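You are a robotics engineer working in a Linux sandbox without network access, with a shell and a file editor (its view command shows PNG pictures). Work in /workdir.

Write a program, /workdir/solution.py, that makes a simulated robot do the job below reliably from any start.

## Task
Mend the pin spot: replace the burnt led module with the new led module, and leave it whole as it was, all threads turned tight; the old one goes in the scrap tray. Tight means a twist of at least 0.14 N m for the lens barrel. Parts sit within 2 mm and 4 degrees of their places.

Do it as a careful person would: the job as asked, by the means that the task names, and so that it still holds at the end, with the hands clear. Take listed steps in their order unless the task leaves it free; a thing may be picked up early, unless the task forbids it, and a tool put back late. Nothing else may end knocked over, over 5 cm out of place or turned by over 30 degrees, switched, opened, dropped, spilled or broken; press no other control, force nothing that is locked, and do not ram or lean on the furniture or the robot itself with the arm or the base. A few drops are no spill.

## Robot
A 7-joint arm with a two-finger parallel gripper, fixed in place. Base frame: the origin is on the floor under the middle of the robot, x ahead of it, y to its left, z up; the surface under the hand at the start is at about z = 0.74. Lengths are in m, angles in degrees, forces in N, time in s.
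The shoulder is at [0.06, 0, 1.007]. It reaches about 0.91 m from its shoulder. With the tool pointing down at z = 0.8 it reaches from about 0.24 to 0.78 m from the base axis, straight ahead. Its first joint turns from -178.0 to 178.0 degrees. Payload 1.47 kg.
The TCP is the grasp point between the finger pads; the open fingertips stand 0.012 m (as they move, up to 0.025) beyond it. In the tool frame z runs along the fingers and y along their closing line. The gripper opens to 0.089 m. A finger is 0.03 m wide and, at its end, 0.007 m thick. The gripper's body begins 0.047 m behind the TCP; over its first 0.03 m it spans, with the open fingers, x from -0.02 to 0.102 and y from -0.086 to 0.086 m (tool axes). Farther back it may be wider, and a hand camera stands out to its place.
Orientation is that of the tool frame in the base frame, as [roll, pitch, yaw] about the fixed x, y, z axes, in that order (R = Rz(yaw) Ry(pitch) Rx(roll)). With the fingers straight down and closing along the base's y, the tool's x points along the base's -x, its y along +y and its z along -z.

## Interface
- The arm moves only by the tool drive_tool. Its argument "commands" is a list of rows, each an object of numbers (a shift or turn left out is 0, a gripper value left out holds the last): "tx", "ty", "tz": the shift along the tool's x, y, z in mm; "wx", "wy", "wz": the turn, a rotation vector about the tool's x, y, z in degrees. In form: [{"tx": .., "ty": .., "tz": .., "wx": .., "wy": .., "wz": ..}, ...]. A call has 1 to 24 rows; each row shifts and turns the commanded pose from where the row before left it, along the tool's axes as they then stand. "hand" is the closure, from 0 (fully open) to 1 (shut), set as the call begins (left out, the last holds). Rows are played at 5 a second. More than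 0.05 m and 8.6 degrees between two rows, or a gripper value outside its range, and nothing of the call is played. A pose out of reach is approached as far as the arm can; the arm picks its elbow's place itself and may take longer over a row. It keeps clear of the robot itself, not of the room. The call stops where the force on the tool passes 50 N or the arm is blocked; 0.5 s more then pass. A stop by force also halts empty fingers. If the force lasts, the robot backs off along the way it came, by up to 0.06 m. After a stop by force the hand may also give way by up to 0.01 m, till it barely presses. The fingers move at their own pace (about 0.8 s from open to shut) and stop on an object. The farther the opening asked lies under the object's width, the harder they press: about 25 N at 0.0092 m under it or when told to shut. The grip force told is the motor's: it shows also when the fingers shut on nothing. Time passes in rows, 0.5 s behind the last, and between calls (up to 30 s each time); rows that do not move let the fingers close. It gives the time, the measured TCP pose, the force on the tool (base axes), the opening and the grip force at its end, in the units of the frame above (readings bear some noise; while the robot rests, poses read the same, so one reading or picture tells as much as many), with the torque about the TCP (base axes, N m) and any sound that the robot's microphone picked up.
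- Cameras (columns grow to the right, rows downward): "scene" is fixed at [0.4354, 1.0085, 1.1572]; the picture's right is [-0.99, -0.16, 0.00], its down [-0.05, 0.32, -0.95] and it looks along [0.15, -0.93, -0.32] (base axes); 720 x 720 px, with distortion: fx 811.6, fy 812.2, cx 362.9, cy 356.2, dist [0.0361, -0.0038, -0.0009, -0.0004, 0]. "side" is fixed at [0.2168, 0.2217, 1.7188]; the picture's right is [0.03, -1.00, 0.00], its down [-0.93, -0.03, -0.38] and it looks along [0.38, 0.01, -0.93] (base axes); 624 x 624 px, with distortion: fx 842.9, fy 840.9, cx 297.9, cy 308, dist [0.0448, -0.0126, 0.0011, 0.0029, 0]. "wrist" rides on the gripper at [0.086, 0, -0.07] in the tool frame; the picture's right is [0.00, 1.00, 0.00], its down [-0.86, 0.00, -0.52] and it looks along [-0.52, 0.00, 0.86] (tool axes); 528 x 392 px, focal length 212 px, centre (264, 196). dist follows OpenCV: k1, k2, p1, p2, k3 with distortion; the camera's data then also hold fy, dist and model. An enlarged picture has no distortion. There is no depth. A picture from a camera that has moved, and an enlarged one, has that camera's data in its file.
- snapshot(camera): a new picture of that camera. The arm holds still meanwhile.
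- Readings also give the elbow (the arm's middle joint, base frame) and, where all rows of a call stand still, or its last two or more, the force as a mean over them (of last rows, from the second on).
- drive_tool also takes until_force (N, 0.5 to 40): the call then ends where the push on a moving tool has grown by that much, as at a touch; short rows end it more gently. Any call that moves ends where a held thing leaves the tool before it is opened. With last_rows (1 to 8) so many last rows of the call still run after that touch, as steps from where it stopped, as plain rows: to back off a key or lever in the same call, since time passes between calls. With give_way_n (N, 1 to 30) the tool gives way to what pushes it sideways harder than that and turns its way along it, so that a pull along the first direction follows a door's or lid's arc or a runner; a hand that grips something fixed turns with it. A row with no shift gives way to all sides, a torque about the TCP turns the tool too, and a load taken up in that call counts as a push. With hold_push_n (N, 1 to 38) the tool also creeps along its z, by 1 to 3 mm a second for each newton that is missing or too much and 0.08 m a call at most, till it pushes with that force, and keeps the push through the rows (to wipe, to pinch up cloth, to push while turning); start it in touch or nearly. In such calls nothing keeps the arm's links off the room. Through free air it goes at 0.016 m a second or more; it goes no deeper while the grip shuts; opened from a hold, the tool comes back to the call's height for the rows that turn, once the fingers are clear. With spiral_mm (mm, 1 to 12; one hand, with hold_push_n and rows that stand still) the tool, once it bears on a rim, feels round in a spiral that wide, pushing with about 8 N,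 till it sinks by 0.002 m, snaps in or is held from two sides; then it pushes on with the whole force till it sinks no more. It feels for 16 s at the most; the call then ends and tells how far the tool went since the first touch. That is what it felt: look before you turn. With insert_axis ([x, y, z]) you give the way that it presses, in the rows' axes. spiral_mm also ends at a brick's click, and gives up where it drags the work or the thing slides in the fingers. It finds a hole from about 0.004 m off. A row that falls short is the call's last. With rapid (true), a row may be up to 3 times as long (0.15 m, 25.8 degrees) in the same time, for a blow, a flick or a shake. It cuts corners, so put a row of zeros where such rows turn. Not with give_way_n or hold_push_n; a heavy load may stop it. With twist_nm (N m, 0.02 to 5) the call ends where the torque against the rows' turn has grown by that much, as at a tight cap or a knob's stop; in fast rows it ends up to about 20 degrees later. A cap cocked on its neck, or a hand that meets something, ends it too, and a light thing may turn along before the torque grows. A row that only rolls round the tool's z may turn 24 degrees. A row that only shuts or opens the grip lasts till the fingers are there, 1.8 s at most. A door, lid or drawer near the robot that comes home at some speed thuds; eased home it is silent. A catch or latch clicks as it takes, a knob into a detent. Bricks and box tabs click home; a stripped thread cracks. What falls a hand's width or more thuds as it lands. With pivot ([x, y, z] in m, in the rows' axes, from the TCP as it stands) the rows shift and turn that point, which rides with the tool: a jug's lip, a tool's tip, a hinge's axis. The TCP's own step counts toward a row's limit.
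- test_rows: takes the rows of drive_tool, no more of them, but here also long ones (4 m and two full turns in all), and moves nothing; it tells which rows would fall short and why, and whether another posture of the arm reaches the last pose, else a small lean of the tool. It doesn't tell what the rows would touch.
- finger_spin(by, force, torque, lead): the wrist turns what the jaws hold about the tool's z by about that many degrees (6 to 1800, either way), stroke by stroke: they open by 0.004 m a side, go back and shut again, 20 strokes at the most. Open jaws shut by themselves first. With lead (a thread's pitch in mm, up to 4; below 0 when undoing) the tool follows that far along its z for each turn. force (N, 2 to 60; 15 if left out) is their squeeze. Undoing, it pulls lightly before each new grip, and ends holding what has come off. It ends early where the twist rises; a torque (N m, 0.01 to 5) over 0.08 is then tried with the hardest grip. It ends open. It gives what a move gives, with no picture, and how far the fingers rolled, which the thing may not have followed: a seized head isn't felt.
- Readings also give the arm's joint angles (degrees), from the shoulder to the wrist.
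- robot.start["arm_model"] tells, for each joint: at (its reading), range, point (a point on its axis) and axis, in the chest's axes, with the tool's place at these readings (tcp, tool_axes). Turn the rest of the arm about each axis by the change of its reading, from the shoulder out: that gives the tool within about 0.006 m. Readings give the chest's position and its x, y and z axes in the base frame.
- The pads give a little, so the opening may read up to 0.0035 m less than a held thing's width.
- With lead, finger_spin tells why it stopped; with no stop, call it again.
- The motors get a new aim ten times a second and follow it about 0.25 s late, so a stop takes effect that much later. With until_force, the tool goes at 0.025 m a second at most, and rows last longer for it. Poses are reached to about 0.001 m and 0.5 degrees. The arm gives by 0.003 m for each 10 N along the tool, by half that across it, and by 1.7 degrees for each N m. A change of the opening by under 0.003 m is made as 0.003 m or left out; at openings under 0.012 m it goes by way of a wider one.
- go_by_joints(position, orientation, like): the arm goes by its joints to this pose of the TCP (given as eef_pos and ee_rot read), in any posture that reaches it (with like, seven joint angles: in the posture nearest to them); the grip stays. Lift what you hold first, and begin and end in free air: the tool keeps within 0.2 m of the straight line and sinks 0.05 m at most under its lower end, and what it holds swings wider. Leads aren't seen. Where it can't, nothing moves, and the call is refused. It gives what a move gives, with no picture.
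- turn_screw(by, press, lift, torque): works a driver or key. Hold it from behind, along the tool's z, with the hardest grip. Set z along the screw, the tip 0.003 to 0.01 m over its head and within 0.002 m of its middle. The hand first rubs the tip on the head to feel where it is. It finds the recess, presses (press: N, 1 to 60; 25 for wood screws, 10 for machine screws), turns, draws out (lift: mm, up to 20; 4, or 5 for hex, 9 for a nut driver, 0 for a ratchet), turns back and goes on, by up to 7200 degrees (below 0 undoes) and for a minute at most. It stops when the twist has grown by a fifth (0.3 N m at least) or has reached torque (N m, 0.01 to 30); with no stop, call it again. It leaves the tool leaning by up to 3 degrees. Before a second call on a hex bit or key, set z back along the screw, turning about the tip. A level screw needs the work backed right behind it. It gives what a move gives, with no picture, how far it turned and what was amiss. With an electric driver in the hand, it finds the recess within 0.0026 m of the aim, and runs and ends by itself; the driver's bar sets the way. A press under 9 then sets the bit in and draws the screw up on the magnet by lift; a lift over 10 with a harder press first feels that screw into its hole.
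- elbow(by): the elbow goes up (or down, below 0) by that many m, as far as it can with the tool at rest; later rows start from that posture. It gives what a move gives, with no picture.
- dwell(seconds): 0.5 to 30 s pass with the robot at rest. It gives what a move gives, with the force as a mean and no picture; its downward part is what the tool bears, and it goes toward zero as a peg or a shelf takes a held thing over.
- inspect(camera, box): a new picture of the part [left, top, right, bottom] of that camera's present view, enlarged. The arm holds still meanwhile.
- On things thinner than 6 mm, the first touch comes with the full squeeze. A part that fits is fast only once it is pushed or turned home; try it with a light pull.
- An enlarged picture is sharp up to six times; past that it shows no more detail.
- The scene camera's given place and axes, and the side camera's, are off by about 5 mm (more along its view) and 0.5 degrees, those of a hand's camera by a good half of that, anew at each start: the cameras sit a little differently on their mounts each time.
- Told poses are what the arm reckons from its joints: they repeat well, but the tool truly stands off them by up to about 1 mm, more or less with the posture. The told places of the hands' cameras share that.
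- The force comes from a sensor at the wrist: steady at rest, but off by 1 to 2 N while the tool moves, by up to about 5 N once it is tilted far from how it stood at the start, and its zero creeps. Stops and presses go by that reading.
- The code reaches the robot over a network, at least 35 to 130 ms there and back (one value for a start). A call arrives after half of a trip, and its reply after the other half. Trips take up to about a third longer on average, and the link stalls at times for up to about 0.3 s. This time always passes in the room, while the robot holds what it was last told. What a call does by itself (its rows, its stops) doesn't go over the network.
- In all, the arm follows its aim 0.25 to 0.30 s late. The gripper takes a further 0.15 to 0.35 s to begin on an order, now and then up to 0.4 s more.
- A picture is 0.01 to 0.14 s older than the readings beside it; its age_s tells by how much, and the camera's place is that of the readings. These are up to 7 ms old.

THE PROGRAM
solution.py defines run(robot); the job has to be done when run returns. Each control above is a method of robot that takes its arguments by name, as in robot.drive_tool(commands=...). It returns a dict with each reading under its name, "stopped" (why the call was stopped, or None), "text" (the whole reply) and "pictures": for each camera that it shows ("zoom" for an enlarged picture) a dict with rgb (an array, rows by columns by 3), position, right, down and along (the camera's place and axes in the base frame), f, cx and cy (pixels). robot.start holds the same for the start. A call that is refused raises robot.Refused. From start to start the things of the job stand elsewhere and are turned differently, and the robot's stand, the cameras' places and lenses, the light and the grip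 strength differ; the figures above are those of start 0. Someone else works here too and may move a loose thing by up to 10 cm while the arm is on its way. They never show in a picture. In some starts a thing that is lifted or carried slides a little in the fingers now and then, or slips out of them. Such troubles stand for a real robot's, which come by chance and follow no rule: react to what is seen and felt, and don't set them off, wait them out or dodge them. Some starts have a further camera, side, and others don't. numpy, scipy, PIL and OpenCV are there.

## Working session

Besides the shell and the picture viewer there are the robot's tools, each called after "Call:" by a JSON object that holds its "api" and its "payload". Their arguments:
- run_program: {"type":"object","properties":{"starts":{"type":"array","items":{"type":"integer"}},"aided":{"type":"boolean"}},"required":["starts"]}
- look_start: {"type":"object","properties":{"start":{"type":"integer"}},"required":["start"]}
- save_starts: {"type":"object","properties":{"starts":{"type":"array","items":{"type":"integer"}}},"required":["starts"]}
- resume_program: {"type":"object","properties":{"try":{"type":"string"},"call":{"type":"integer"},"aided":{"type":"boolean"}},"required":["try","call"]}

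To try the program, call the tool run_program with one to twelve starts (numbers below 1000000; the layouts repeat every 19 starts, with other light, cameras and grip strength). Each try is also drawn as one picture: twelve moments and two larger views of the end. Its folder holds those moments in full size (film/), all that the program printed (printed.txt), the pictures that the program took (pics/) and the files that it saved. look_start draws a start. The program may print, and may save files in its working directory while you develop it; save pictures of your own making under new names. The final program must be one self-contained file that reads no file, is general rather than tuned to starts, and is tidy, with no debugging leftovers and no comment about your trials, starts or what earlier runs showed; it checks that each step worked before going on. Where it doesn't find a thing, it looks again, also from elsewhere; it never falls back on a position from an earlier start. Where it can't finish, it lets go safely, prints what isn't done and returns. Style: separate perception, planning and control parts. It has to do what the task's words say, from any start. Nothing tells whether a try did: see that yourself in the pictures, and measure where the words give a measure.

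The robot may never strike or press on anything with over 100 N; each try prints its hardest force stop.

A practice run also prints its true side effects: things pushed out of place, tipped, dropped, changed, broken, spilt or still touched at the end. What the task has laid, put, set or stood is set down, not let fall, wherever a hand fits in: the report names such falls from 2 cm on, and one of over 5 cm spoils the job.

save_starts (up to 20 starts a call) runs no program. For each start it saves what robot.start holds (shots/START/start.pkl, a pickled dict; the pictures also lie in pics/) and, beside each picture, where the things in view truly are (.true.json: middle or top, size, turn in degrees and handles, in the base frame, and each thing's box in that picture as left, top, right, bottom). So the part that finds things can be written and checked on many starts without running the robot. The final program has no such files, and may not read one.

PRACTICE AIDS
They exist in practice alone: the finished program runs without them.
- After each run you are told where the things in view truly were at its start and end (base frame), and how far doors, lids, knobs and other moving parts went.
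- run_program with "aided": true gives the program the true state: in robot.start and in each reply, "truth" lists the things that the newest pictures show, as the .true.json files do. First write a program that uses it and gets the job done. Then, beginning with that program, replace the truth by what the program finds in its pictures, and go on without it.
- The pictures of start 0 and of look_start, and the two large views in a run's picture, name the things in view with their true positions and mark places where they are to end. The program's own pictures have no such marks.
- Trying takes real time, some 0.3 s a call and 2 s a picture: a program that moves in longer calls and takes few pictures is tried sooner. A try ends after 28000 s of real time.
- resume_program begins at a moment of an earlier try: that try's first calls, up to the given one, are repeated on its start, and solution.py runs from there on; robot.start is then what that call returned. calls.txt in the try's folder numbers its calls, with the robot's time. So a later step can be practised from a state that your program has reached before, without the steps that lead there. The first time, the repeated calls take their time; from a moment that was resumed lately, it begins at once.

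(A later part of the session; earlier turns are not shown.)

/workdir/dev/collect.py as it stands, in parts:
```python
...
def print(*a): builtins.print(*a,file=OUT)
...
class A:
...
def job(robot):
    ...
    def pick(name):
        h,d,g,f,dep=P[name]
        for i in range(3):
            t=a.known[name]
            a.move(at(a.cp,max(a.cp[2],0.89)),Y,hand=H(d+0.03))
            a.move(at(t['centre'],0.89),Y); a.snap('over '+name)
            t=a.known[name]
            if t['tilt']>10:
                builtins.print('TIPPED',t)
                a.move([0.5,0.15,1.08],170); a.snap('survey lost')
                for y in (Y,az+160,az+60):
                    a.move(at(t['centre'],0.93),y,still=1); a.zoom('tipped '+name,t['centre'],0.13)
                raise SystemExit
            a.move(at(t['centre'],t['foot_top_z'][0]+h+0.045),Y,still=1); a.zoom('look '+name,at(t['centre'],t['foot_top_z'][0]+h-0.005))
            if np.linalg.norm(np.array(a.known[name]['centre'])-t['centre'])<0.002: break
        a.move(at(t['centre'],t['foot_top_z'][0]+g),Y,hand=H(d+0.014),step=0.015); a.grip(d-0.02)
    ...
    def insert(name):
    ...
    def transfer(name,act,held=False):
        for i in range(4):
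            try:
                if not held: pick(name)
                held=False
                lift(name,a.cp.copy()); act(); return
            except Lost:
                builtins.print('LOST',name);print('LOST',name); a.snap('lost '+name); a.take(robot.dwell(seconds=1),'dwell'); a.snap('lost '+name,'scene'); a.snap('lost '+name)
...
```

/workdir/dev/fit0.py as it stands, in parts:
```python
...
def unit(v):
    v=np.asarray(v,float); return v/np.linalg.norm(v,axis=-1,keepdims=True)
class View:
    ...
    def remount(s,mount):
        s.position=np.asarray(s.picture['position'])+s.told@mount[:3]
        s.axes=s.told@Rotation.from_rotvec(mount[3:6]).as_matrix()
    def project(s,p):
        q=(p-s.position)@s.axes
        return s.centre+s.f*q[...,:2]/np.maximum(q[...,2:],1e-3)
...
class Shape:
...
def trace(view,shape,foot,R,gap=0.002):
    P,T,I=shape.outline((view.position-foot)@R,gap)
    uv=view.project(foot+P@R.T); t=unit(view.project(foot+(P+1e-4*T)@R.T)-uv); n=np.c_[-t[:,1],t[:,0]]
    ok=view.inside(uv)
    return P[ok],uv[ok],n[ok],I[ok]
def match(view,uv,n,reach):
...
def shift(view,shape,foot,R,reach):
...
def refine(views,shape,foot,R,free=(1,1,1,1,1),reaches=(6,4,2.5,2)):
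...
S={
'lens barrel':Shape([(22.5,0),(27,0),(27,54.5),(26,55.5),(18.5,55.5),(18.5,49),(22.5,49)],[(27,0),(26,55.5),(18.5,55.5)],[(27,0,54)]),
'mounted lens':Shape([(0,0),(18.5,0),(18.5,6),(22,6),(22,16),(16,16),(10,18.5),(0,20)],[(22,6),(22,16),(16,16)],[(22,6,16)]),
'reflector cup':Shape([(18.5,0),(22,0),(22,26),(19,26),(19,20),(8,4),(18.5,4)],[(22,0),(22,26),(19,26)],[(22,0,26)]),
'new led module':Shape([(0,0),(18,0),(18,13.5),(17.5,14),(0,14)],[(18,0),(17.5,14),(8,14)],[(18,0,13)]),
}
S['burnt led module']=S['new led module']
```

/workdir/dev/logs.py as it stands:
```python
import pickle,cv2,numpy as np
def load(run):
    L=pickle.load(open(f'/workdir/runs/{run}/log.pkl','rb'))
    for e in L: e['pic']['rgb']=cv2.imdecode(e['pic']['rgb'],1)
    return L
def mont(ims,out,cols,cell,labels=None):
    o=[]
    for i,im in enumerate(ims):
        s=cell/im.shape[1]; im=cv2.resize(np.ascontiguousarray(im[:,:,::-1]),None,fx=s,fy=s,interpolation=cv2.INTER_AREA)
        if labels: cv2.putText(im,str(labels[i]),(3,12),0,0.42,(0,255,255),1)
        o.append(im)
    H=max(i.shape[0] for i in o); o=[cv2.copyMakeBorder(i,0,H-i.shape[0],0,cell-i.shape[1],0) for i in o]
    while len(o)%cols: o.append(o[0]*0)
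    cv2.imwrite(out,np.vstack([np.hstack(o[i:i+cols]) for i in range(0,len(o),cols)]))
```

View /workdir/v/a.png

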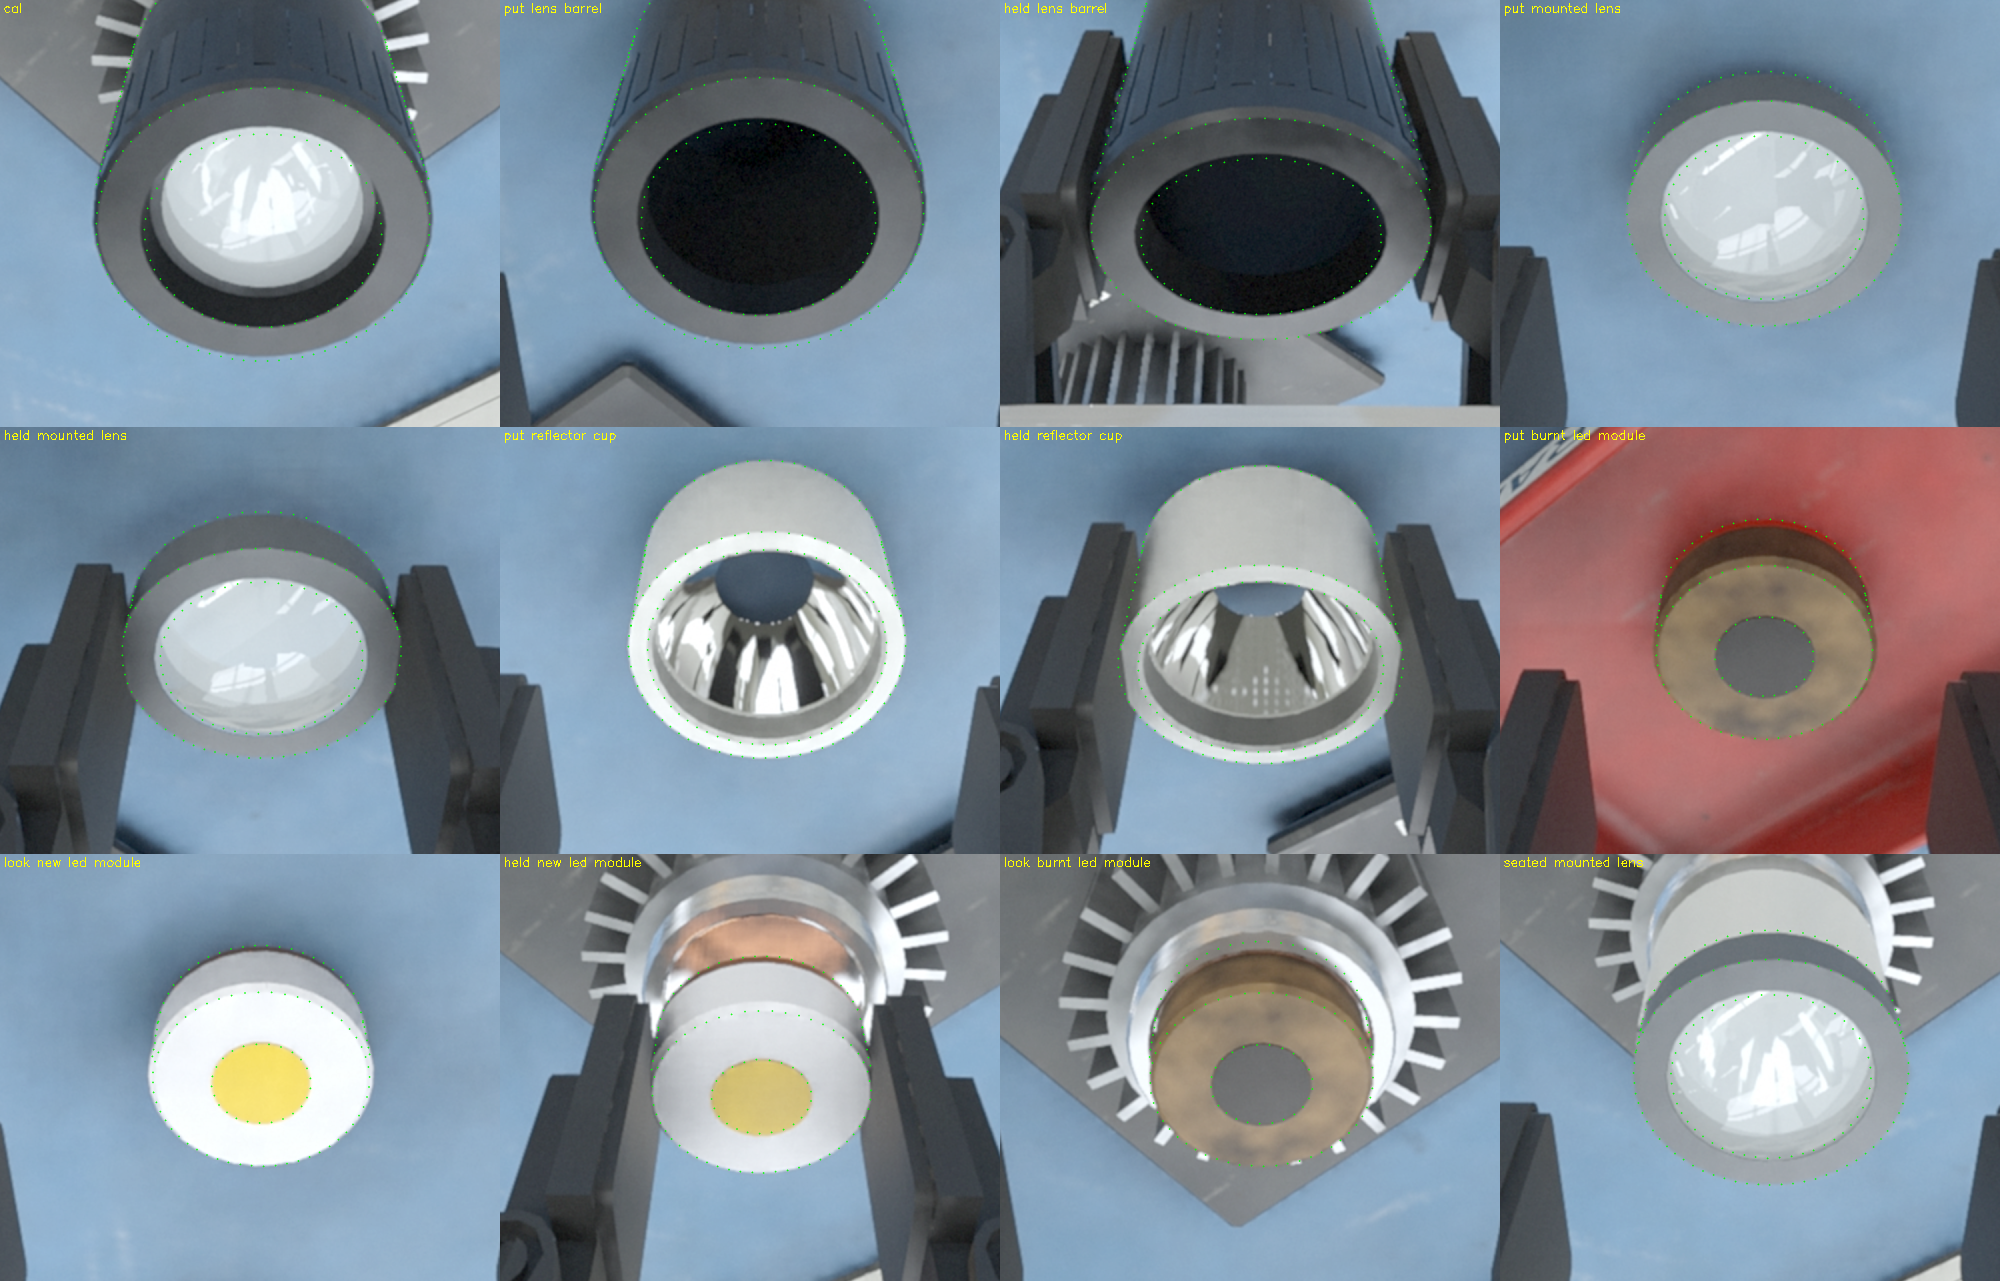

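```bash
cd /workdir; cat > dev/shapefit.py <<'E'
import sys,time; sys.path.insert(0,'/workdir/dev')
from logs import *; from fit0 import *
from scipy.sparse import lil_matrix
S['lens barrel']=Shape([(22.5,0),(27,0),(27,54),(26,55.5),(19,55.5),(19,49),(22.5,49)],[(27,0),(26,55.5),(19,55.5)],[(27,0,54)])
S['mounted lens']=Shape([(0,0),(18.5,0),(18.5,7),(22,7),(22,16),(16.5,16),(10,18.5),(0,20)],[(22,7),(22,16),(16.5,16)],[(22,7,16)])
S['new led module']=S['burnt led module']=Shape([(0,0),(18,0),(18,13),(17.3,14),(0,14)],[(18,2),(17.3,14),(8,14)],[(18,2,13)])
runs=['009_start1','009_start6','009_start9','010_start2','010_start3','010_start7','010_start13','010_start16']
Z={'lens barrel':.791,'mounted lens':.824,'reflector cup':.804,'new led module':.794,'burnt led module':.794}
items=[];places=[]
for ri,r in enumerate(runs):
    cal=None
    for e in load(r):
        k=e['tag'].split(' ')[0]
        if k not in('cal','look','put'): continue
        name=e['tag'].split(' ',1)[1] if ' ' in e['tag'] else 'lens barrel'
        t=[t for t in e['truth'] if t['name']==name][0]
        z=t['foot_top_z'][0]
        if z>.78: z=Z[name]
        elif z<.742: z=.74
        else: z=.744
        v=View(e['pic'],np.zeros(6)); foot=np.array(t['centre'][:2]+[z])
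        f,sc=shift(v,S[name],foot,np.eye(3),0.015); f,R,q,M=refine([v],S[name],f,np.eye(3),(1,1,1,0,0))
        if k!='cal' or cal is None: places.append(foot.copy()); pi=len(places)-1
        if k=='cal':
            if cal is None: cal=pi
            pi=cal
        items.append(dict(run=ri,name=name,v=v,pi=pi,M=M[0],k=k,truth=foot))
names=['lens barrel','mounted lens','reflector cup','new led module']
ni=lambda n:names.index(n) if n in names else 3
nr=len(runs);npl=len(places)
def unpack(x): return x[:32].reshape(4,4,2),x[32:32+6*nr].reshape(nr,6),x[32+6*nr:].reshape(npl,2)
def pts(it,d):
    v,P,n,q,w,I=it['M']; J=np.where(I>=100,3,I); dd=d[ni(it['name'])][J]/1000
    rad=unit(P*[1,1,0]); return P+rad*dd[:,:1]+UP*dd[:,1:]*(J<3)[:,None]
def res(x):
    d,m,pl=unpack(x); o=[]
    for it in items:
        v,P,n,q,w,I=it['M']; v.remount(np.r_[m[it['run'],:3]/1000,np.radians(m[it['run'],3:])])
        f=places[it['pi']]+np.r_[pl[it['pi']]/1000,0]
        o.append(w*((v.project(f+pts(it,d))-q)*n).sum(1))
    o+= [d.ravel()*0.3,(m/[3,3,3,.3,.3,.3]).ravel(),pl.ravel()*1.0]
    return np.concatenate(o)
x=np.zeros(32+6*nr+2*npl)
for rep in range(3):
    N=len(res(x)); sp=lil_matrix((N,len(x)),dtype=int); a=0
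    for it in items:
        b=a+len(it['M'][1]); j=ni(it['name']); sp[a:b,8*j:8*j+8]=1; sp[a:b,32+6*it['run']:38+6*it['run']]=1; c=32+6*nr+2*it['pi']; sp[a:b,c:c+2]=1; a=b
    for i in range(len(x)): sp[a+i,i]=1
    x=least_squares(res,x,jac_sparsity=sp,loss='soft_l1',f_scale=[1,.5,.4][rep],max_nfev=25,x_scale='jac').x; res(x)
    d,m,pl=unpack(x)
    for it in items:
        v,P,n,q,w,I=it['M']; uv=v.project(places[it['pi']]+np.r_[pl[it['pi']]/1000,0]+pts(it,d)); q,w=match(v,uv,n,2.5); it['M']=(v,P,n,q,w,I)
for j,n in enumerate(names): print(n,np.round(S[n].rings*1000+d[j,:3],2).tolist(),np.round(S[n].walls[0,0]*1000+d[j,3,0],2))
print(np.round(m,2)); print(pl.std(0)); r=res(x); print(np.percentile(np.abs(r),[50,75,90]))
pickle.dump(dict(zip(runs,m)),open('/workdir/dev/mounts.pkl','wb'))
E
time python dev/shapefit.py
```

```text
lens barrel [[26.91, 1.25], [26.06, 56.94], [19.39, 56.8]] 27.13
mounted lens [[21.81, 7.0], [22.03, 16.36], [16.6, 16.15]] 21.8
reflector cup [[22.09, 1.11], [22.09, 27.22], [18.99, 27.46]] 22.09
new led module [[18.05, 3.86], [17.12, 15.18], [8.1, 15.25]] 18.07
[[-0.17 -1.87  0.44  0.18 -0.07  0.03]
 [-1.07  2.49 -2.62  0.01 -0.04 -0.08]
 [ 0.17  0.47  1.04  0.07  0.12 -0.  ]
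 [-1.76  0.68 -0.96 -0.09  0.1  -0.08]
 [ 1.66 -1.57 -3.47  0.19  0.16  0.01]
 [-1.39 -0.02  2.35 -0.5   0.22  0.25]
 [-1.56 -0.66  4.16 -0.14  0.19  0.09]
 [-0.95  0.45 -0.48 -0.31  0.1   0.1 ]]
[1.49014328 1.08523164]
[0.29945033 0.61016452 1.2006835 ]
real	0m19.914s
user	0m26.775s
sys	0m1.157s
```

```bash
cd /workdir; python - <<'E'
s=open('dev/shapefit.py').read()
s=s.replace("    x=least_squares(res,x,jac_sparsity=sp,loss='soft_l1',f_scale=[1,.5,.4][rep],max_nfev=25,x_scale='jac').x; res(x)\n",
"""    from scipy.optimize._numdiff import approx_derivative
    import scipy.sparse as ss
    for k in range(8):
        r=res(x); J=approx_derivative(res,x,sparsity=sp,abs_step=1e-4,method='2-point'); w=1/(1+(r/[1.5,.7,.5,.5][rep])**2); w[a:]=1
        A=(J.T@ss.diags(w)@J).toarray(); x=x-np.linalg.solve(A,J.T@(w*r))
    res(x)
""").replace("range(3):\n    N","range(4):\n    N").replace("d.ravel()*0.3,","(d*PR).ravel(),").replace("def res(x):","PR=np.full((4,4,2),.3); PR[2,1,1]=100\ndef res(x):",1)
open('dev/shapefit.py','w').write(s)
E
time python dev/shapefit.py
```

```text
lens barrel [[26.86, 0.51], [25.98, 56.02], [19.35, 55.92]] 27.22
mounted lens [[21.83, 6.09], [22.0, 15.35], [16.58, 15.16]] 21.91
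reflector cup [[22.11, -0.14], [22.1, 26.0], [19.01, 26.22]] 22.12
new led module [[17.98, 3.14], [17.04, 14.38], [8.08, 14.49]] 18.0
[[-0.19 -2.18  1.44  0.24 -0.06  0.02]
 [-0.97  2.13 -1.58  0.03 -0.08 -0.06]
 [ 0.19  0.06  2.13  0.08  0.12  0.03]
 [-1.62  0.27  0.09 -0.08  0.06 -0.01]
 [ 1.71 -1.88 -2.46  0.24  0.14  0.04]
 [-1.52 -0.32  3.34 -0.44  0.27  0.19]
 [-1.73 -1.2   5.24 -0.19  0.16  0.14]
 [-0.88  0.01  0.61 -0.31  0.07  0.16]]
[1.50931382 1.08314714]
[0.28176064 0.56678781 1.14118777]
real	0m13.203s
user	0m12.317s
sys	0m1.030s
```

```bash
cd /workdir; cat >> dev/shapefit.py <<'E'
for ri in range(nr):
    print(runs[ri],' '.join(f"{it['k'][0]}{it['name'].split()[-1][:3]}({pl[it['pi']][0]:.1f},{pl[it['pi']][1]:.1f})" for it in items if it['run']==ri))
E
time python dev/shapefit.py | tail -n 8
```

```text
009_start1 cbar(-0.6,1.0) cbar(-0.6,1.0) cbar(-0.6,1.0) cbar(-0.6,1.0) pbar(-0.7,1.4) llen(-0.6,1.0) plen(-0.3,1.0) lcup(-0.1,0.4) pcup(-0.2,0.3) lmod(-0.3,0.4) pmod(-0.1,0.2) lmod(-0.9,1.1) lcup(0.1,0.2) llen(-0.1,1.2) lbar(-0.7,1.3)
009_start6 cbar(-1.8,0.5) cbar(-1.8,0.5) cbar(-1.8,0.5) cbar(-1.8,0.5) pbar(-1.3,-0.4) llen(-1.8,0.5) plen(-1.1,0.0) lcup(-1.6,0.2) pcup(-1.4,-0.2) lmod(-2.0,0.4) pmod(-1.4,0.4) lmod(-1.7,0.1) lcup(-1.3,-0.3) llen(-1.1,-0.3) lbar(-1.6,-0.3)
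009_start9 cbar(0.3,-1.2) cbar(0.3,-1.2) cbar(0.3,-1.2) cbar(0.3,-1.2) pbar(0.5,-1.2) llen(0.3,-1.0) plen(0.6,-1.0) lcup(0.3,-1.7) pcup(0.5,-1.8) lmod(0.6,-1.2) pmod(1.1,-1.9) lmod(0.3,-1.7) lcup(0.4,-2.0) llen(0.5,-1.1) lbar(0.6,-1.4)
010_start2 cbar(1.4,-0.1) cbar(1.4,-0.1) cbar(1.4,-0.1) cbar(1.4,-0.1) pbar(1.1,-0.0) llen(1.6,0.1) plen(1.5,-0.2) lcup(1.2,-0.5) pcup(2.0,-0.3) lmod(1.8,-0.1) pmod(2.0,-0.5) lmod(1.5,-0.1) lcup(2.2,-0.6) llen(1.6,-0.1) lbar(1.2,0.3)
010_start3 cbar(1.5,1.7) cbar(1.5,1.7) cbar(1.5,1.7) cbar(1.5,1.7) pbar(1.2,1.4) llen(1.7,1.5) plen(2.2,1.3) lcup(1.8,1.1) pcup(1.5,0.6) lmod(1.2,1.2) pmod(2.2,1.1) lmod(2.2,1.3) lcup(1.8,0.6) llen(2.2,1.3) lbar(1.5,1.2)
010_start7 cbar(-2.0,-0.3) cbar(-2.0,-0.3) cbar(-2.0,-0.3) cbar(-2.0,-0.3) pbar(-1.9,-0.9) llen(-1.5,-0.8) plen(-1.9,-1.3) lcup(-1.6,-1.1) pcup(-1.4,-0.7) lmod(-1.5,-0.6) pmod(-1.1,-0.7) lmod(-2.1,-1.0) lcup(-1.6,-0.7) llen(-1.8,-1.1) lbar(-2.0,-1.0)
010_start13 cbar(-1.6,0.2) cbar(-1.6,0.2) cbar(-1.6,0.2) cbar(-1.6,0.2) pbar(-1.6,-0.3) llen(-1.6,0.1) plen(-1.2,-0.9) lcup(-1.6,-0.3) pcup(-1.4,-0.3) lmod(-1.5,0.0) pmod(-1.2,-0.1) lmod(-1.8,0.0) lcup(-1.6,-0.5) llen(-1.4,-0.6) lbar(-1.1,-0.2)
010_start16 cbar(0.1,-0.9) cbar(0.1,-0.9) cbar(0.1,-0.9) cbar(0.1,-0.9) pbar(0.1,-1.0) llen(0.4,-0.5) plen(0.5,-0.8) lcup(0.6,-1.0) pcup(0.7,-1.1) lmod(-0.1,-0.3) pmod(0.9,-1.0) lmod(0.0,-1.1) lcup(7.1,6.1) lcup(1.1,-0.7) llen(0.4,-1.1) lbar(0.6,-0.8)
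real	0m13.765s
user	0m12.921s
sys	0m1.023s
```

```bash
cd /workdir; cat >> dev/fit0.py <<'E'
S['lens barrel']=Shape([(22.5,0),(27,0),(27,54.5),(26,55.7),(19.35,55.7),(19.35,49),(22.5,49)],[(26.9,0.3),(26,55.7),(19.35,55.7)],[(27.2,15,54)])
S['mounted lens']=Shape([(0,0),(18.5,0),(18.5,6),(22,6),(22,15.2),(16.6,15.2),(10,18.5),(0,20)],[(21.9,6),(22,15.3),(16.6,15.2)],[(22,6,15)])
S['reflector cup']=Shape([(18.5,0),(22,0),(22,26),(19,26),(19,20),(8,4),(18.5,4)],[(22.1,-0.1),(22.1,26),(19,26.2)],[(22.1,0,26)])
S['new led module']=S['burnt led module']=Shape([(0,0),(18,0),(18,13),(17.1,14.3),(0,14.3)],[(18,3.1),(17.05,14.3),(8.1,14.4)],[(18,2,13)])
E
cat > /tmp/a.py <<'E'
import sys,time; sys.path.insert(0,'dev')
from logs import *; from fit0 import *
MM=pickle.load(open('dev/mounts.pkl','rb'))
for r,m in MM.items():
    m=np.r_[m[:3]/1000,np.radians(m[3:])]; out=[]
    for e in load(r):
        if not e['tag'].startswith('held'): continue
        name=e['tag'][5:]
        t=[t for t in e['truth'] if t['name']==name][0]
        v=View(e['pic'],m); foot=np.array(t['centre'][:2]+[t['foot_top_z'][0]])
        f,sc=shift(v,S[name],foot,np.eye(3),0.008)
        f,R,q,M=refine([v],S[name],f,np.eye(3))
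        rel=(f-e['p'])@e['R']*1000; a=np.degrees(R[:,2]@e['R'])
        out.append(f"{name.split()[-1][:3]}({rel[0]:.1f},{rel[1]:.1f},{rel[2]:.1f}|{a[0]:.1f},{a[1]:.1f}|{q:.1f})")
    print(r,' '.join(out))
E
python /tmp/a.py
```

```text
009_start1 bar(-0.3,1.6,39.6|-0.0,0.0|0.7) bar(0.5,0.3,39.9|-0.1,0.1|0.7) len(1.0,0.6,30.1|0.2,0.2|0.8) len(1.4,0.1,30.4|0.0,-0.0|0.8) cup(0.5,0.1,29.5|-0.1,0.7|0.7) cup(0.7,0.3,29.0|-0.1,0.6|0.8) mod(0.3,0.4,30.0|-0.3,-0.4|0.6) mod(0.5,0.9,30.3|0.5,-0.5|0.7) mod(0.7,0.4,30.1|-0.1,0.0|0.8) mod(0.8,0.5,29.8|-0.1,0.1|0.8) cup(0.1,0.5,28.3|0.6,0.3|0.7) cup(-0.4,0.3,28.5|0.8,0.3|0.7) len(0.7,0.3,31.2|0.1,0.4|0.9) len(0.9,0.1,31.4|0.1,0.8|0.8) bar(1.7,0.4,39.9|-0.1,-0.1|0.7) bar(0.6,0.4,39.9|0.3,-0.0|0.7)
009_start6 bar(0.8,0.2,39.6|1.6,0.1|0.8) bar(1.3,-1.1,40.2|1.5,0.2|0.8) len(1.7,-1.0,30.6|0.2,-0.1|0.8) len(2.1,-1.6,31.7|0.1,0.1|0.9) cup(1.0,-0.7,28.4|-0.1,-0.1|0.7) cup(1.5,-0.9,28.9|-0.2,-0.1|0.7) mod(1.8,-1.0,30.7|-0.2,0.2|0.6) mod(1.3,-0.8,31.0|0.4,0.2|0.8) mod(0.8,-0.8,30.1|0.3,0.7|0.9) mod(1.3,-0.7,30.5|0.1,0.4|0.8) cup(0.6,-0.7,28.0|0.0,0.1|0.8) cup(0.8,-1.3,28.4|0.0,0.1|0.7) len(-0.5,-0.7,30.8|0.1,0.3|0.9) len(-0.9,-0.9,30.7|0.2,0.2|0.8) bar(0.9,-0.4,39.5|0.0,-0.2|0.8) bar(0.6,-0.9,40.3|-0.0,-0.1|0.8)
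009_start9 bar(-0.4,-1.8,40.0|-0.2,-0.1|0.8) bar(-1.7,-1.3,40.8|-0.1,0.0|0.8) len(-0.7,-0.7,31.1|0.2,-0.2|0.8) len(-1.0,-1.3,31.3|0.1,-0.0|0.9) cup(-1.1,-0.8,29.2|-0.2,-0.6|0.7) cup(-0.6,-1.0,29.3|-0.2,-0.5|0.8) mod(-0.8,-0.8,30.0|0.2,-0.2|0.8) mod(-1.2,-1.1,30.4|0.5,-0.1|0.8) mod(-1.8,-0.7,29.8|0.2,-0.6|0.9) mod(-1.4,-0.3,30.2|0.3,-0.7|0.9) cup(-0.9,-0.7,29.4|0.1,-0.1|0.8) cup(-1.2,-1.1,29.2|0.2,-0.3|0.7) len(-1.4,-0.8,31.3|0.2,-0.3|0.9) len(-2.1,-0.9,31.4|0.2,-0.4|0.8) bar(-3.0,-0.6,39.9|0.2,-0.2|0.9) bar(-3.4,-1.1,39.6|0.2,-0.3|0.9)
010_start2 bar(-1.5,0.0,38.9|0.1,-0.1|0.8) bar(-1.2,0.6,39.3|0.0,-0.0|0.8) len(-1.4,1.0,30.7|-0.1,0.5|0.8) len(-1.2,0.5,30.3|-0.1,0.4|0.8) cup(-1.4,1.5,28.8|0.3,-0.1|0.7) cup(-1.8,1.0,29.2|0.2,-0.1|0.7) mod(-1.0,1.2,30.6|0.0,-0.2|0.7) mod(-1.0,0.7,31.0|0.1,-0.2|0.7) mod(-1.7,1.2,29.5|-0.1,0.1|0.9) mod(-1.1,0.8,29.9|0.0,0.1|0.8) cup(-2.0,0.8,28.5|-0.2,0.1|0.7) cup(-2.9,0.6,28.6|-0.1,0.2|0.7) len(-1.4,0.8,30.0|0.4,0.4|0.9) len(-1.6,0.3,30.0|0.3,0.2|0.8) bar(-0.9,1.1,39.5|0.2,-0.0|0.8) bar(-1.0,0.8,38.8|0.2,-0.1|0.9)
010_start3 bar(-1.6,1.2,39.4|-0.0,-0.2|0.8) bar(0.6,1.4,39.4|-0.5,0.0|0.8) len(-0.2,1.7,31.0|0.2,-0.0|0.8) len(-0.0,1.5,30.4|0.3,-0.1|0.8) cup(0.0,1.6,29.0|0.1,-0.2|0.7) cup(0.0,1.5,29.2|0.0,-0.2|0.7) mod(-0.1,2.0,30.0|-0.1,-0.3|0.6) mod(-0.5,1.4,30.4|0.8,-0.1|0.7) mod(-0.5,1.6,29.4|0.0,0.1|0.8) mod(-0.4,1.2,29.9|-0.0,0.2|0.8) cup(-1.2,1.6,28.4|0.3,-0.0|0.7) cup(-1.9,1.8,28.4|0.5,-0.1|0.6) len(-0.5,1.4,30.1|0.0,0.4|0.8) len(-0.6,1.8,30.1|0.0,0.3|0.8) bar(-0.4,1.7,39.3|0.0,-0.0|0.8) bar(-0.8,1.7,38.7|-0.0,-0.1|0.7)
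010_start7 bar(0.1,-0.5,41.6|-0.2,-0.2|0.3) bar(-6.1,-2.5,43.8|2.2,0.2|0.3) len(0.1,-1.1,30.7|0.2,-0.0|0.8) len(0.5,-2.4,36.5|0.2,0.0|0.9) cup(0.9,-1.4,29.3|0.2,-0.2|0.8) cup(0.8,-1.6,29.6|0.1,-0.2|0.8) mod(0.7,-1.6,30.0|0.1,-0.2|0.7) mod(0.5,-1.7,30.0|0.2,-0.2|0.7) mod(0.2,-1.4,30.1|0.0,-0.1|0.9) mod(0.6,-1.9,31.1|0.1,-0.2|0.9) cup(0.4,-1.4,28.1|0.2,0.0|0.7) cup(0.6,-1.8,28.5|0.2,-0.0|0.7) len(0.2,-1.6,30.4|0.2,-0.1|0.8) len(0.2,-1.7,30.3|0.2,0.1|0.8) bar(1.0,-1.6,40.3|0.2,-0.1|0.8) bar(1.1,-2.2,40.5|0.2,-0.0|0.8)
010_start13 bar(1.7,-0.5,39.4|-0.0,-0.2|0.7) bar(1.1,-2.3,39.6|0.1,0.0|0.7) len(0.5,-1.8,31.2|0.1,-0.2|0.8) len(0.5,-2.0,31.0|0.1,-0.2|0.8) cup(0.7,-1.5,28.8|-0.1,-0.0|0.7) cup(0.9,-1.5,28.4|-0.0,-0.0|0.8) mod(0.4,-1.6,30.1|0.1,0.1|0.7) mod(0.5,-1.9,30.6|0.1,0.0|0.7) mod(0.6,-1.5,31.0|-0.1,-0.3|0.9) mod(1.0,-1.5,30.5|0.1,-0.4|0.8) cup(0.9,-1.7,29.5|0.1,-0.1|0.7) cup(0.3,-1.7,29.4|0.1,-0.0|0.7) len(-0.6,-1.9,30.1|0.3,0.9|0.9) len(-0.1,-1.9,30.8|0.1,0.8|0.8) bar(-1.0,-1.6,40.2|-0.0,-0.1|0.8) bar(-1.2,-1.7,40.2|0.0,-0.1|0.7)
010_start16 bar(-0.5,-1.3,39.4|-0.1,-0.0|0.8) bar(-1.5,-1.0,39.6|-0.2,0.0|0.8) len(-0.6,-0.6,30.8|0.2,-0.2|0.8) len(-0.5,-0.5,31.0|0.3,-0.3|0.9) cup(-0.4,-0.4,28.9|-0.3,0.0|0.7) cup(-0.6,-0.9,28.5|-0.3,0.1|0.7) mod(-0.4,-0.7,30.7|-0.1,0.3|0.7) mod(-0.5,-0.8,30.6|-0.1,0.2|0.8) mod(-1.4,-0.6,29.8|0.0,0.0|0.9) mod(-1.8,-0.7,29.7|0.1,0.0|0.8) cup(-1.1,-0.2,29.3|0.0,-0.3|0.8) cup(-1.3,-0.4,29.8|0.1,-0.3|0.7) len(-1.1,-0.4,30.5|0.0,-0.4|0.9) len(-1.3,-0.8,30.7|0.1,-0.4|0.9) bar(-0.4,-0.5,39.3|-0.1,-0.0|0.9) bar(-1.0,-0.7,39.5|-0.1,-0.0|0.9)
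```

```bash
cd /workdir; cat > /tmp/a.py <<'E'
import sys,time; sys.path.insert(0,'dev')
from logs import *; from fit0 import *
np.set_printoptions(suppress=True,precision=2,linewidth=200)
for r in ['010_start3','010_start13','010_start7']:
    print(r)
    for e in load(r):
        if not (e['tag'] in('cal','end') or e['tag']=='held lens barrel'): continue
        name='lens barrel'
        t=[t for t in e['truth'] if t['name']==name][0]
        v=View(e['pic'],np.zeros(6)); foot=np.array(t['centre'][:2]+[t['foot_top_z'][0]])
        f,sc=shift(v,S[name],foot,np.eye(3),0.01)
        f,R,q,M=refine([v],S[name],f,np.eye(3))
        top=f+R[:,2]*0.0557; tt=foot+[0,0,0.0557]
        print(' ',e['tag'][:4],'cam in tool',(v.position-e['p'])@e['R']*1000,(v.told.T@e['R'])[[0,0,2],[0,2,0]]*1000,'err in tool',(top-tt)@e['R']*1000,'world',(top-tt)*1000,'rel',(top-e['p'])@e['R']*1000,np.degrees(R[:,2]@e['R'])[:2])
E
python /tmp/a.py; for s in 3 13; do sed 's/J \[[^]]*\]//' runs/010_start$s/trace.txt | grep -E "^(grip|undo)" | head -n 6|cut -c1-130; done
```

```text
010_start3
  cal cam in tool [ 86.44   1.42 -70.1 ] [   1.88    0.77 -516.48] err in tool [-3.32 -0.23  0.87] world [ 2.14 -2.54 -0.89] rel [ -4.46   0.33 114.76] [ 0.85 -0.05]
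  cal cam in tool [ 84.87   1.06 -70.4 ] [  -1.33    0.59 -517.91] err in tool [-4.99 -0.43  0.66] world [ 4.98 -0.49 -0.68] rel [-4.86 -1.29 45.96] [0.41 0.41]
  cal cam in tool [ 87.93   0.63 -70.35] [  -0.18   -0.35 -518.09] err in tool [-1.25 -1.69  0.61] world [-2.09 -0.2  -0.61] rel [-1.48 -1.28 45.61] [0.29 0.  ]
  cal cam in tool [ 85.84   1.7  -70.6 ] [  -1.03   -0.6  -516.72] err in tool [-3.47  0.21  0.82] world [ 2.57 -2.34 -0.8 ] rel [-3.59 -0.07 46.32] [0.07 0.  ]
  held cam in tool [ 84.83   0.94 -70.4 ] [   1.01   -0.95 -516.87] err in tool [-4.83 -1.18  0.89] world [ 4.81 -1.25 -0.89] rel [ -4.72  -0.91 -15.51] [ 0.2  -0.05]
  held cam in tool [ 85.82   1.56 -70.55] [  -0.32    0.1  -517.29] err in tool [-2.13 -0.07  0.58] world [ 1.44 -1.57 -0.57] rel [ -1.59  -0.36 -15.62] [1.59 0.26]
  held cam in tool [ 86.1    1.82 -70.4 ] [  -0.08    0.9  -517.62] err in tool [-3.92 -0.26  0.72] world [ 2.54 -3.   -0.72] rel [ -3.5   -0.26 -15.68] [0.26 0.1 ]
  held cam in tool [ 85.6    1.64 -70.9 ] [  -0.08   -0.85 -517.62] err in tool [-3.74 -0.1   0.5 ] world [ 2.52 -2.76 -0.5 ] rel [ -3.95  -0.34 -16.2 ] [0.21 0.01]
  end cam in tool [ 85.99   1.48 -70.  ] [   0.62    0.99 -516.68] err in tool [-3.16 -0.11  0.61] world [ 2.14 -2.33 -0.61] rel [-3.3  -0.55 45.91] [0.23 0.21]
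010_start13
  cal cam in tool [ 87.3   -1.92 -70.09] [   2.4     1.57 -516.3 ] err in tool [ 3.34 -0.17 -4.86] world [-1.99  2.64  4.89] rel [  2.85   0.12 108.43] [0.19 0.36]
  cal cam in tool [ 87.63  -0.52 -71.05] [  -0.73   -0.12 -516.13] err in tool [ 1.71  0.99 -2.42] world [-1.5   1.26  2.43] rel [ 0.24  0.32 42.17] [1.99 1.12]
  cal cam in tool [ 85.66  -0.29 -70.55] [  -1.09    1.24 -517.71] err in tool [-0.47 -0.26 -2.75] world [-0.5  -0.19  2.75] rel [-0.23  0.97 42.26] [1.72 1.12]
  cal cam in tool [ 87.18  -1.15 -70.86] [  -1.37    0.89 -516.16] err in tool [ 2.75  0.16 -4.  ] world [-1.46  2.35  4.  ] rel [ 1.64  0.15 40.6 ] [0.63 1.19]
  held cam in tool [ 87.68  -0.61 -70.75] [   1.53   -0.1  -515.88] err in tool [-4.39 -0.18 -0.42] world [ 4.28 -0.96  0.43] rel [ -3.58  -0.64 -16.33] [2.34 1.5 ]
  held cam in tool [ 87.17  -2.   -70.41] [   0.47    2.24 -516.75] err in tool [-0.73  0.41 -0.29] world [ 0.75 -0.36  0.29] rel [ -0.16  -0.1  -15.99] [-0.11 -0.22]
  held cam in tool [ 87.05  -1.36 -70.4 ] [   0.24    1.5  -516.  ] err in tool [-2.92 -1.18 -1.9 ] world [ 0.7  -3.07  1.9 ] rel [ -4.31  -1.29 -17.2 ] [ 1.61 -0.01]
  held cam in tool [ 86.93  -1.38 -70.15] [  -0.65    1.9  -517.44] err in tool [-1.8  -0.54 -2.66] world [ 0.59 -1.79  2.66] rel [ -3.09  -1.1  -17.96] [1.16 0.09]
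  end cam in tool [ 87.25  -1.47 -70.35] [   0.61    1.49 -517.02] err in tool [ 1.27 -0.52 -2.26] world [-1.16  0.73  2.26] rel [ 1.33 -0.7  43.44] [1.7  1.53]
010_start7
  cal cam in tool [ 87.1   -1.48 -69.95] [   1.21    2.26 -514.72] err in tool [ 4.58 -0.98 -2.35] world [-4.29  1.86  2.36] rel [  4.1   -0.83 112.05] [-0.12 -0.08]
  cal cam in tool [ 87.69  -0.2  -70.4 ] [  -0.03   -0.15 -516.12] err in tool [ 4.2   1.02 -2.65] world [-4.31  0.33  2.65] rel [ 4.25  0.81 42.95] [-0.41  0.19]
  cal cam in tool [ 85.19  -0.75 -70.45] [   1.27    2.16 -517.95] err in tool [ 1.5  -0.76 -2.84] world [-0.18  1.66  2.85] rel [ 1.75 -0.37 42.76] [-0.23  0.43]
  cal cam in tool [ 86.82  -1.16 -70.5 ] [  -0.28    2.05 -515.85] err in tool [ 3.86 -0.57 -2.63] world [-3.47  1.79  2.63] rel [ 3.69 -0.74 42.77] [-0.52  0.17]
  held cam in tool [ 87.19  -0.96 -70.5 ] [   0.24    0.2  -514.6 ] err in tool [-5.7   0.24 -0.56] world [5.59 1.14 0.54] rel [ -3.19  -0.58 -13.56] [ 2.79 -0.52]
  held cam in tool [ 86.63  -1.64 -69.71] [  -0.2     4.24 -515.96] err in tool [-5.52 -1.3  -1.6 ] world [ 3.73 -4.27  1.59] rel [ -3.8   -1.24 -13.1 ] [2.6  0.11]
  held cam in tool [ 86.77  -1.38 -70.7 ] [   1.47    1.85 -515.86] err in tool [-0.74  0.21 -0.63] world [ 0.72 -0.26  0.63] rel [ -0.23   0.53 -15.33] [ 1.03 -0.64]
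  held cam in tool [ 86.96  -1.71 -70.41] [  -0.92    1.89 -516.89] err in tool [ 0.03  0.33 -0.68] world [0.17 0.29 0.68] rel [ -0.09  -0.06 -15.18] [ 1.04 -0.68]
  end cam in tool [ 86.59  -1.48 -70.35] [   0.91    1.3  -515.94] err in tool [ 3.81 -0.7  -2.67] world [-3.54  1.58  2.67] rel [ 3.78 -0.87 43.13] [-0.58  0.41]
grip 32.9 [0.6396, 0.1999, 0.8308] [-179.9, 0.0, 59.1] F [-1.2, 0.7, 0.3] T [-0.05, 0.02, 0.0] w 0.054 28.0   
undo 34.7 [0.6406, 0.2007, 0.8312] [-179.9, 0.2, 179.2] F [2.6, 1.7, 0.4] T [-0.09, 0.06, -0.03] w 0.054 28.4   
grip 39.1 [0.6399, 0.2002, 0.8315] [-179.9, -0.3, 58.8] F [-1.6, 0.6, 0.7] T [0.02, 0.07, 0.02] w 0.054 28.0   
undo 41.1 [0.6403, 0.2008, 0.8322] [-179.9, -0.2, 179.3] F [-0.4, 0.6, 2.3] T [-0.04, 0.05, 0.03] w 0.054 27.7   
grip 45.8 [0.6395, 0.2001, 0.8314] [-179.8, -0.1, 58.9] F [0.0, 0.3, 0.1] T [0.01, 0.07, 0.02] w 0.054 28.0   
undo 47.8 [0.6406, 0.2007, 0.8321] [-179.8, 0.1, 179.4] F [3.9, 1.0, -0.2] T [-0.03, 0.07, -0.03] w 0.054 27.5   
grip 29.0 [0.6398, 0.1001, 0.8303] [-179.8, 0.0, 50.0] F [-1.2, 0.9, 0.1] T [-0.04, -0.01, -0.02] w 0.0532 28.1   
undo 30.9 [0.6405, 0.1005, 0.831] [-179.9, 0.2, 170.0] F [0.5, 0.4, 0.1] T [-0.03, 0.01, 0.02] w 0.0532 27.8   
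grip 35.5 [0.64, 0.1006, 0.8314] [179.7, 0.1, 49.7] F [-0.4, 0.4, 0.9] T [-0.06, -0.02, 0.0] w 0.0532 27.8   
undo 37.5 [0.6398, 0.1004, 0.8322] [179.9, 0.1, 169.8] F [-0.7, -0.4, 2.5] T [-0.05, 0.04, 0.02] w 0.0528 27.9   
grip 42.2 [0.64, 0.1005, 0.832] [180.0, -0.2, 49.8] F [-1.0, 0.8, 0.5] T [-0.04, -0.01, -0.02] w 0.0528 28.3   
undo 44.3 [0.6398, 0.1004, 0.8327] [179.9, 0.0, 169.8] F [0.0, 0.3, 0.2] T [-0.06, 0.01, 0.02] w 0.0528 28.0   
```

```bash
cd /workdir; cat > /tmp/a.py <<'E'
import sys,time; sys.path.insert(0,'dev')
from logs import *; from fit0 import *
np.set_printoptions(suppress=True,precision=2,linewidth=200)
N=np.array([[0,1,0],[-.856,0,-.517],[-.517,0,.856]]).T
for r in ['010_start3','010_start13','010_start7','010_start2','009_start6','009_start1']:
    A={0:[],1:[]}
    for e in load(r):
        p=e['pic']; T=np.array([p[k] for k in('right','down','along')]).T
        d=(p['position']-e['p']-e['R']@[.086,0,-.07])*1000; w=Rotation.from_matrix(T@(e['R']@N).T).as_rotvec(degrees=True)
        A[int(e['tag'].split()[0] in('look','put','seated','cal','end'))].append(np.r_[d,w])
    print(r,np.mean(A[1],0),np.std(A[1],0),np.std(A[0],0),p['f'])
E
python /tmp/a.py; cat shots/0/pics/000_wrist.json; python -c "
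import pickle
s=pickle.load(open('/workdir/shots/0/start.pkl','rb')); print(s.keys()); print(s['pictures']['wrist'].keys()); print([pickle.load(open(f'/workdir/shots/{i}/start.pkl','rb'))['pictures']['wrist']['f'] for i in range(19)])"
```

```text
010_start3 [ 1.23  1.    0.58 -0.    0.    0.01] [0.2  0.18 0.24 0.04 0.04 0.04] [0.22 0.25 0.31 0.04 0.04 0.03] 688.5
010_start13 [-1.82  0.02  0.57 -0.01  0.07  0.01] [0.37 0.15 0.22 0.03 0.03 0.05] [0.32 0.38 0.39 0.06 0.05 0.04] 688.5
010_start7 [-1.36 -0.62  0.46 -0.02  0.11  0.03] [0.23 0.11 0.18 0.03 0.03 0.03] [0.25 0.26 0.31 0.05 0.04 0.04] 688.5
010_start2 [ 1.33 -0.07  0.52 -0.02 -0.02  0.1 ] [0.22 0.14 0.16 0.03 0.03 0.03] [0.28 0.31 0.27 0.06 0.06 0.04] 684.3
009_start6 [-1.82  0.41  0.51  0.04  0.    0.02] [0.26 0.13 0.25 0.04 0.03 0.03] [0.34 0.28 0.32 0.05 0.05 0.04] 688.5
009_start1 [-1.    1.73  0.62  0.03 -0.05  0.06] [0.2  0.18 0.16 0.03 0.02 0.04] [0.22 0.23 0.26 0.03 0.04 0.04] 684.3
{"position": [0.3412, -0.0879, 1.0877], "right": [-0.0016, 1.0, 0.0008], "down": [0.8557, 0.001, 0.5174], "along": [0.5174, 0.0015, -0.8557], "f": 212.5, "cx": 264.0, "cy": 196.0, "age_s": 0.03}dict_keys(['stopped', 'text', 'time', 'eef_pos', 'ee_rot', 'ft_force', 'ft_torque', 'gripper_width', 'gripper_force', 'joint angles', 'elbow', 'chest position', 'chest axes', 'pictures', 'arm_model'])
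dict_keys(['position', 'right', 'down', 'along', 'f', 'cx', 'cy', 'age_s', 'rgb'])
[212.5, 212.5, 212.5, 212.5, 212.5, 212.5, 212.5, 212.5, 212.5, 212.5, 212.5, 212.5, 212.5, 212.5, 212.5, 212.5, 212.5, 212.5, 212.5]
```

```bash
cd /workdir; cat > /tmp/a.py <<'E'
import sys,time; sys.path.insert(0,'dev')
from logs import *; from fit0 import *
np.set_printoptions(suppress=True,precision=2,linewidth=200)
N=np.array([[0,1,0],[-.856,0,-.517],[-.517,0,.856]]).T; N=Rotation.from_matrix(N).as_matrix(); C=np.array([.086,0,-.0705])
B=S['lens barrel']
def calib(views,foot):
    m=np.zeros(6); I3=np.eye(3); fs=[]
    for v in views:
        f,sc=shift(v,B,foot,I3,0.012); f,R,q,M=refine([v],B,f,I3,(1,1,1,0,0)); fs.append(M[0])
    x=np.zeros(8)
    for rep in range(2):
        def res(x):
            o=[]
            for v,P,n,q,w,I in fs:
                v.remount(np.r_[x[:3]/1000,np.radians(x[3:6])]); o.append(w*((v.project(foot+np.r_[x[6:],0]/1000+P)-q)*n).sum(1))
            return np.concatenate(o+[PRI*x[:6]/[3,3,3,.3,.3,.3]])
        x=least_squares(res,x,loss='soft_l1',f_scale=.7).x; r=res(x); fs=[]
        for v in views:
            P,uv,n,I=trace(v,B,foot+np.r_[x[6:],0]/1000,I3); q,w=match(v,uv,n,2.5); fs.append((v,P,n,q,w,I))
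    return np.r_[x[:3]/1000,np.radians(x[3:6])],x,np.median(abs(r))
PRI=2
for opt in 'AB':
  for r in ['010_start3','010_start13','010_start7','010_start2','009_start6','009_start1','009_start9','010_start16']:
    L=load(r); D=[];W=[]
    for e in L:
        p=e['pic']; T=np.array([p[k] for k in('right','down','along')]).T
        D.append(p['position']-e['p']-e['R']@C); W.append(Rotation.from_matrix(T@(e['R']@N).T).as_rotvec())
    d=np.mean(D[:6],0); w=Rotation.from_rotvec(np.mean(W[:6],0)).as_matrix()
    for e in L:
        p=e['pic']; T=np.array([p[k] for k in('right','down','along')]).T
        if opt=='A': p['position']=e['p']+e['R']@C; T=e['R']@N
        else: p['position']=p['position']-d; T=w.T@T; e['R']=T@N.T; e['p']=p['position']-e['R']@C
        p['right'],p['down'],p['along']=T.T
    cal=[e for e in L if e['tag']=='cal']; t=[t for t in cal[0]['truth'] if t['name']=='lens barrel'][0]
    m,x,med=calib([View(e['pic'],np.zeros(6)) for e in cal],np.array(t['centre'][:2]+[.791]))
    Y=[];E=[]
    for e in L:
        k=e['tag'].split()[0]
        if k not in('held','look','put'): continue
        name=e['tag'].split(' ',1)[1]
        t=[t for t in e['truth'] if t['name']==name][0]
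        if t['tilt']>2: continue
        v=View(e['pic'],m); foot=np.array(t['centre'][:2]+[t['foot_top_z'][0]])
        f,sc=shift(v,S[name],foot,np.eye(3),0.008); f,R,q,M=refine([v],S[name],f,np.eye(3))
        if k=='held': Y.append(((f-e['p'])@e['R']*1000)[1])
        elif np.linalg.norm(f-foot)<.005: E.append((f-foot)*1000)
    print(opt,r,x,round(med,2),'held y',np.round([np.mean(Y),np.std(Y)],2),'err',np.mean(E,0),np.std(E,0))
E
python /tmp/a.py
```

```text
A 010_start3 [ 1.62 -1.59 -2.65  0.48  0.15 -0.    0.06  0.72] 0.37 held y [-0.04  0.04] err [ 0.13  0.48 -0.1 ] [0.59 0.31 0.51]
A 010_start13 [-1.18 -0.97  4.7   0.15 -0.1  -0.2  -0.44  0.68] 0.61 held y [0.   0.07] err [ 0.01  0.28 -0.04] [0.37 0.33 0.28]
A 010_start7 [-0.71  0.13  3.55 -0.11  0.04  0.03 -0.39  0.54] 0.34 held y [0.21 0.03] err [-0.25  0.02 -0.35] [0.44 0.27 0.41]
A 010_start2 [-1.53 -0.02  0.32 -0.02  0.04  0.01 -0.33  0.26] 0.36 held y [-0.14  0.04] err [ 0.01  0.11 -0.37] [0.37 0.49 0.44]
A 009_start6 [-1.22  1.65 -1.4  -0.01  0.07  0.06 -0.11  0.17] 0.42 held y [-0.05  0.07] err [ 0.13 -0.21 -0.1 ] [0.59 0.26 0.66]
A 009_start1 [-0.28 -2.58  1.33  0.24 -0.03 -0.02  0.11 -0.74] 0.39 held y [-0.16  0.07] err [ 0.23 -0.75 -0.18] [0.31 0.42 0.34]
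A 009_start9 [ 0.76 -0.05  2.12  0.15 -0.11 -0.04 -0.25  0.16] 0.45 held y [-0.02  0.06] err [-0.05 -0.15 -0.3 ] [0.39 0.19 0.16]
A 010_start16 [-1.58  0.07  0.86 -0.12  0.26  0.15 -0.23  0.43] 0.41 held y [-0.09  0.04] err [ 0.17  0.19 -0.37] [0.29 0.34 0.22]
B 010_start3 [ 1.45 -2.46 -2.15  0.11  0.25  0.05  0.38  0.63] 0.35 held y [-0.01  0.04] err [ 0.66  0.18 -0.08] [0.64 0.32 0.52]
B 010_start13 [-1.89 -1.21  5.6  -0.12  0.21  0.07  0.22  0.29] 0.52 held y [-0.11  0.06] err [ 0.42 -0.16 -0.11] [0.34 0.64 0.53]
B 010_start7 [-1.56 -0.67  4.06 -0.47  0.31  0.11 -0.18  0.48] 0.48 held y [-0.06  0.02] err [ 0.28 -0.31 -0.39] [0.39 0.25 0.33]
B 010_start2 [-1.57 -0.08  0.72 -0.12  0.09  0.01  0.1   0.09] 0.47 held y [-0.07  0.04] err [ 0.32 -0.06 -0.38] [0.36 0.5  0.53]
B 009_start6 [-0.96  2.39 -1.43  0.2  -0.09 -0.05 -0.02  0.03] 0.43 held y [-0.12  0.08] err [ 0.02 -0.4   0.04] [0.61 0.32 0.53]
B 009_start1 [-0.27 -2.53  1.72  0.16 -0.    0.02  0.4  -0.83] 0.46 held y [-0.1   0.07] err [ 0.71 -1.09 -0.3 ] [0.32 0.41 0.36]
B 009_start9 [ 0.29 -0.18  2.47  0.01  0.13  0.02  0.13 -0.05] 0.4 held y [0.03 0.05] err [ 0.5  -0.44 -0.56] [0.3  0.34 0.23]
B 010_start16 [-1.   -0.07  0.9  -0.26  0.07  0.08 -0.04  0.36] 0.51 held y [0.09 0.05] err [0.17 0.48 0.04] [0.74 0.41 0.62]
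```

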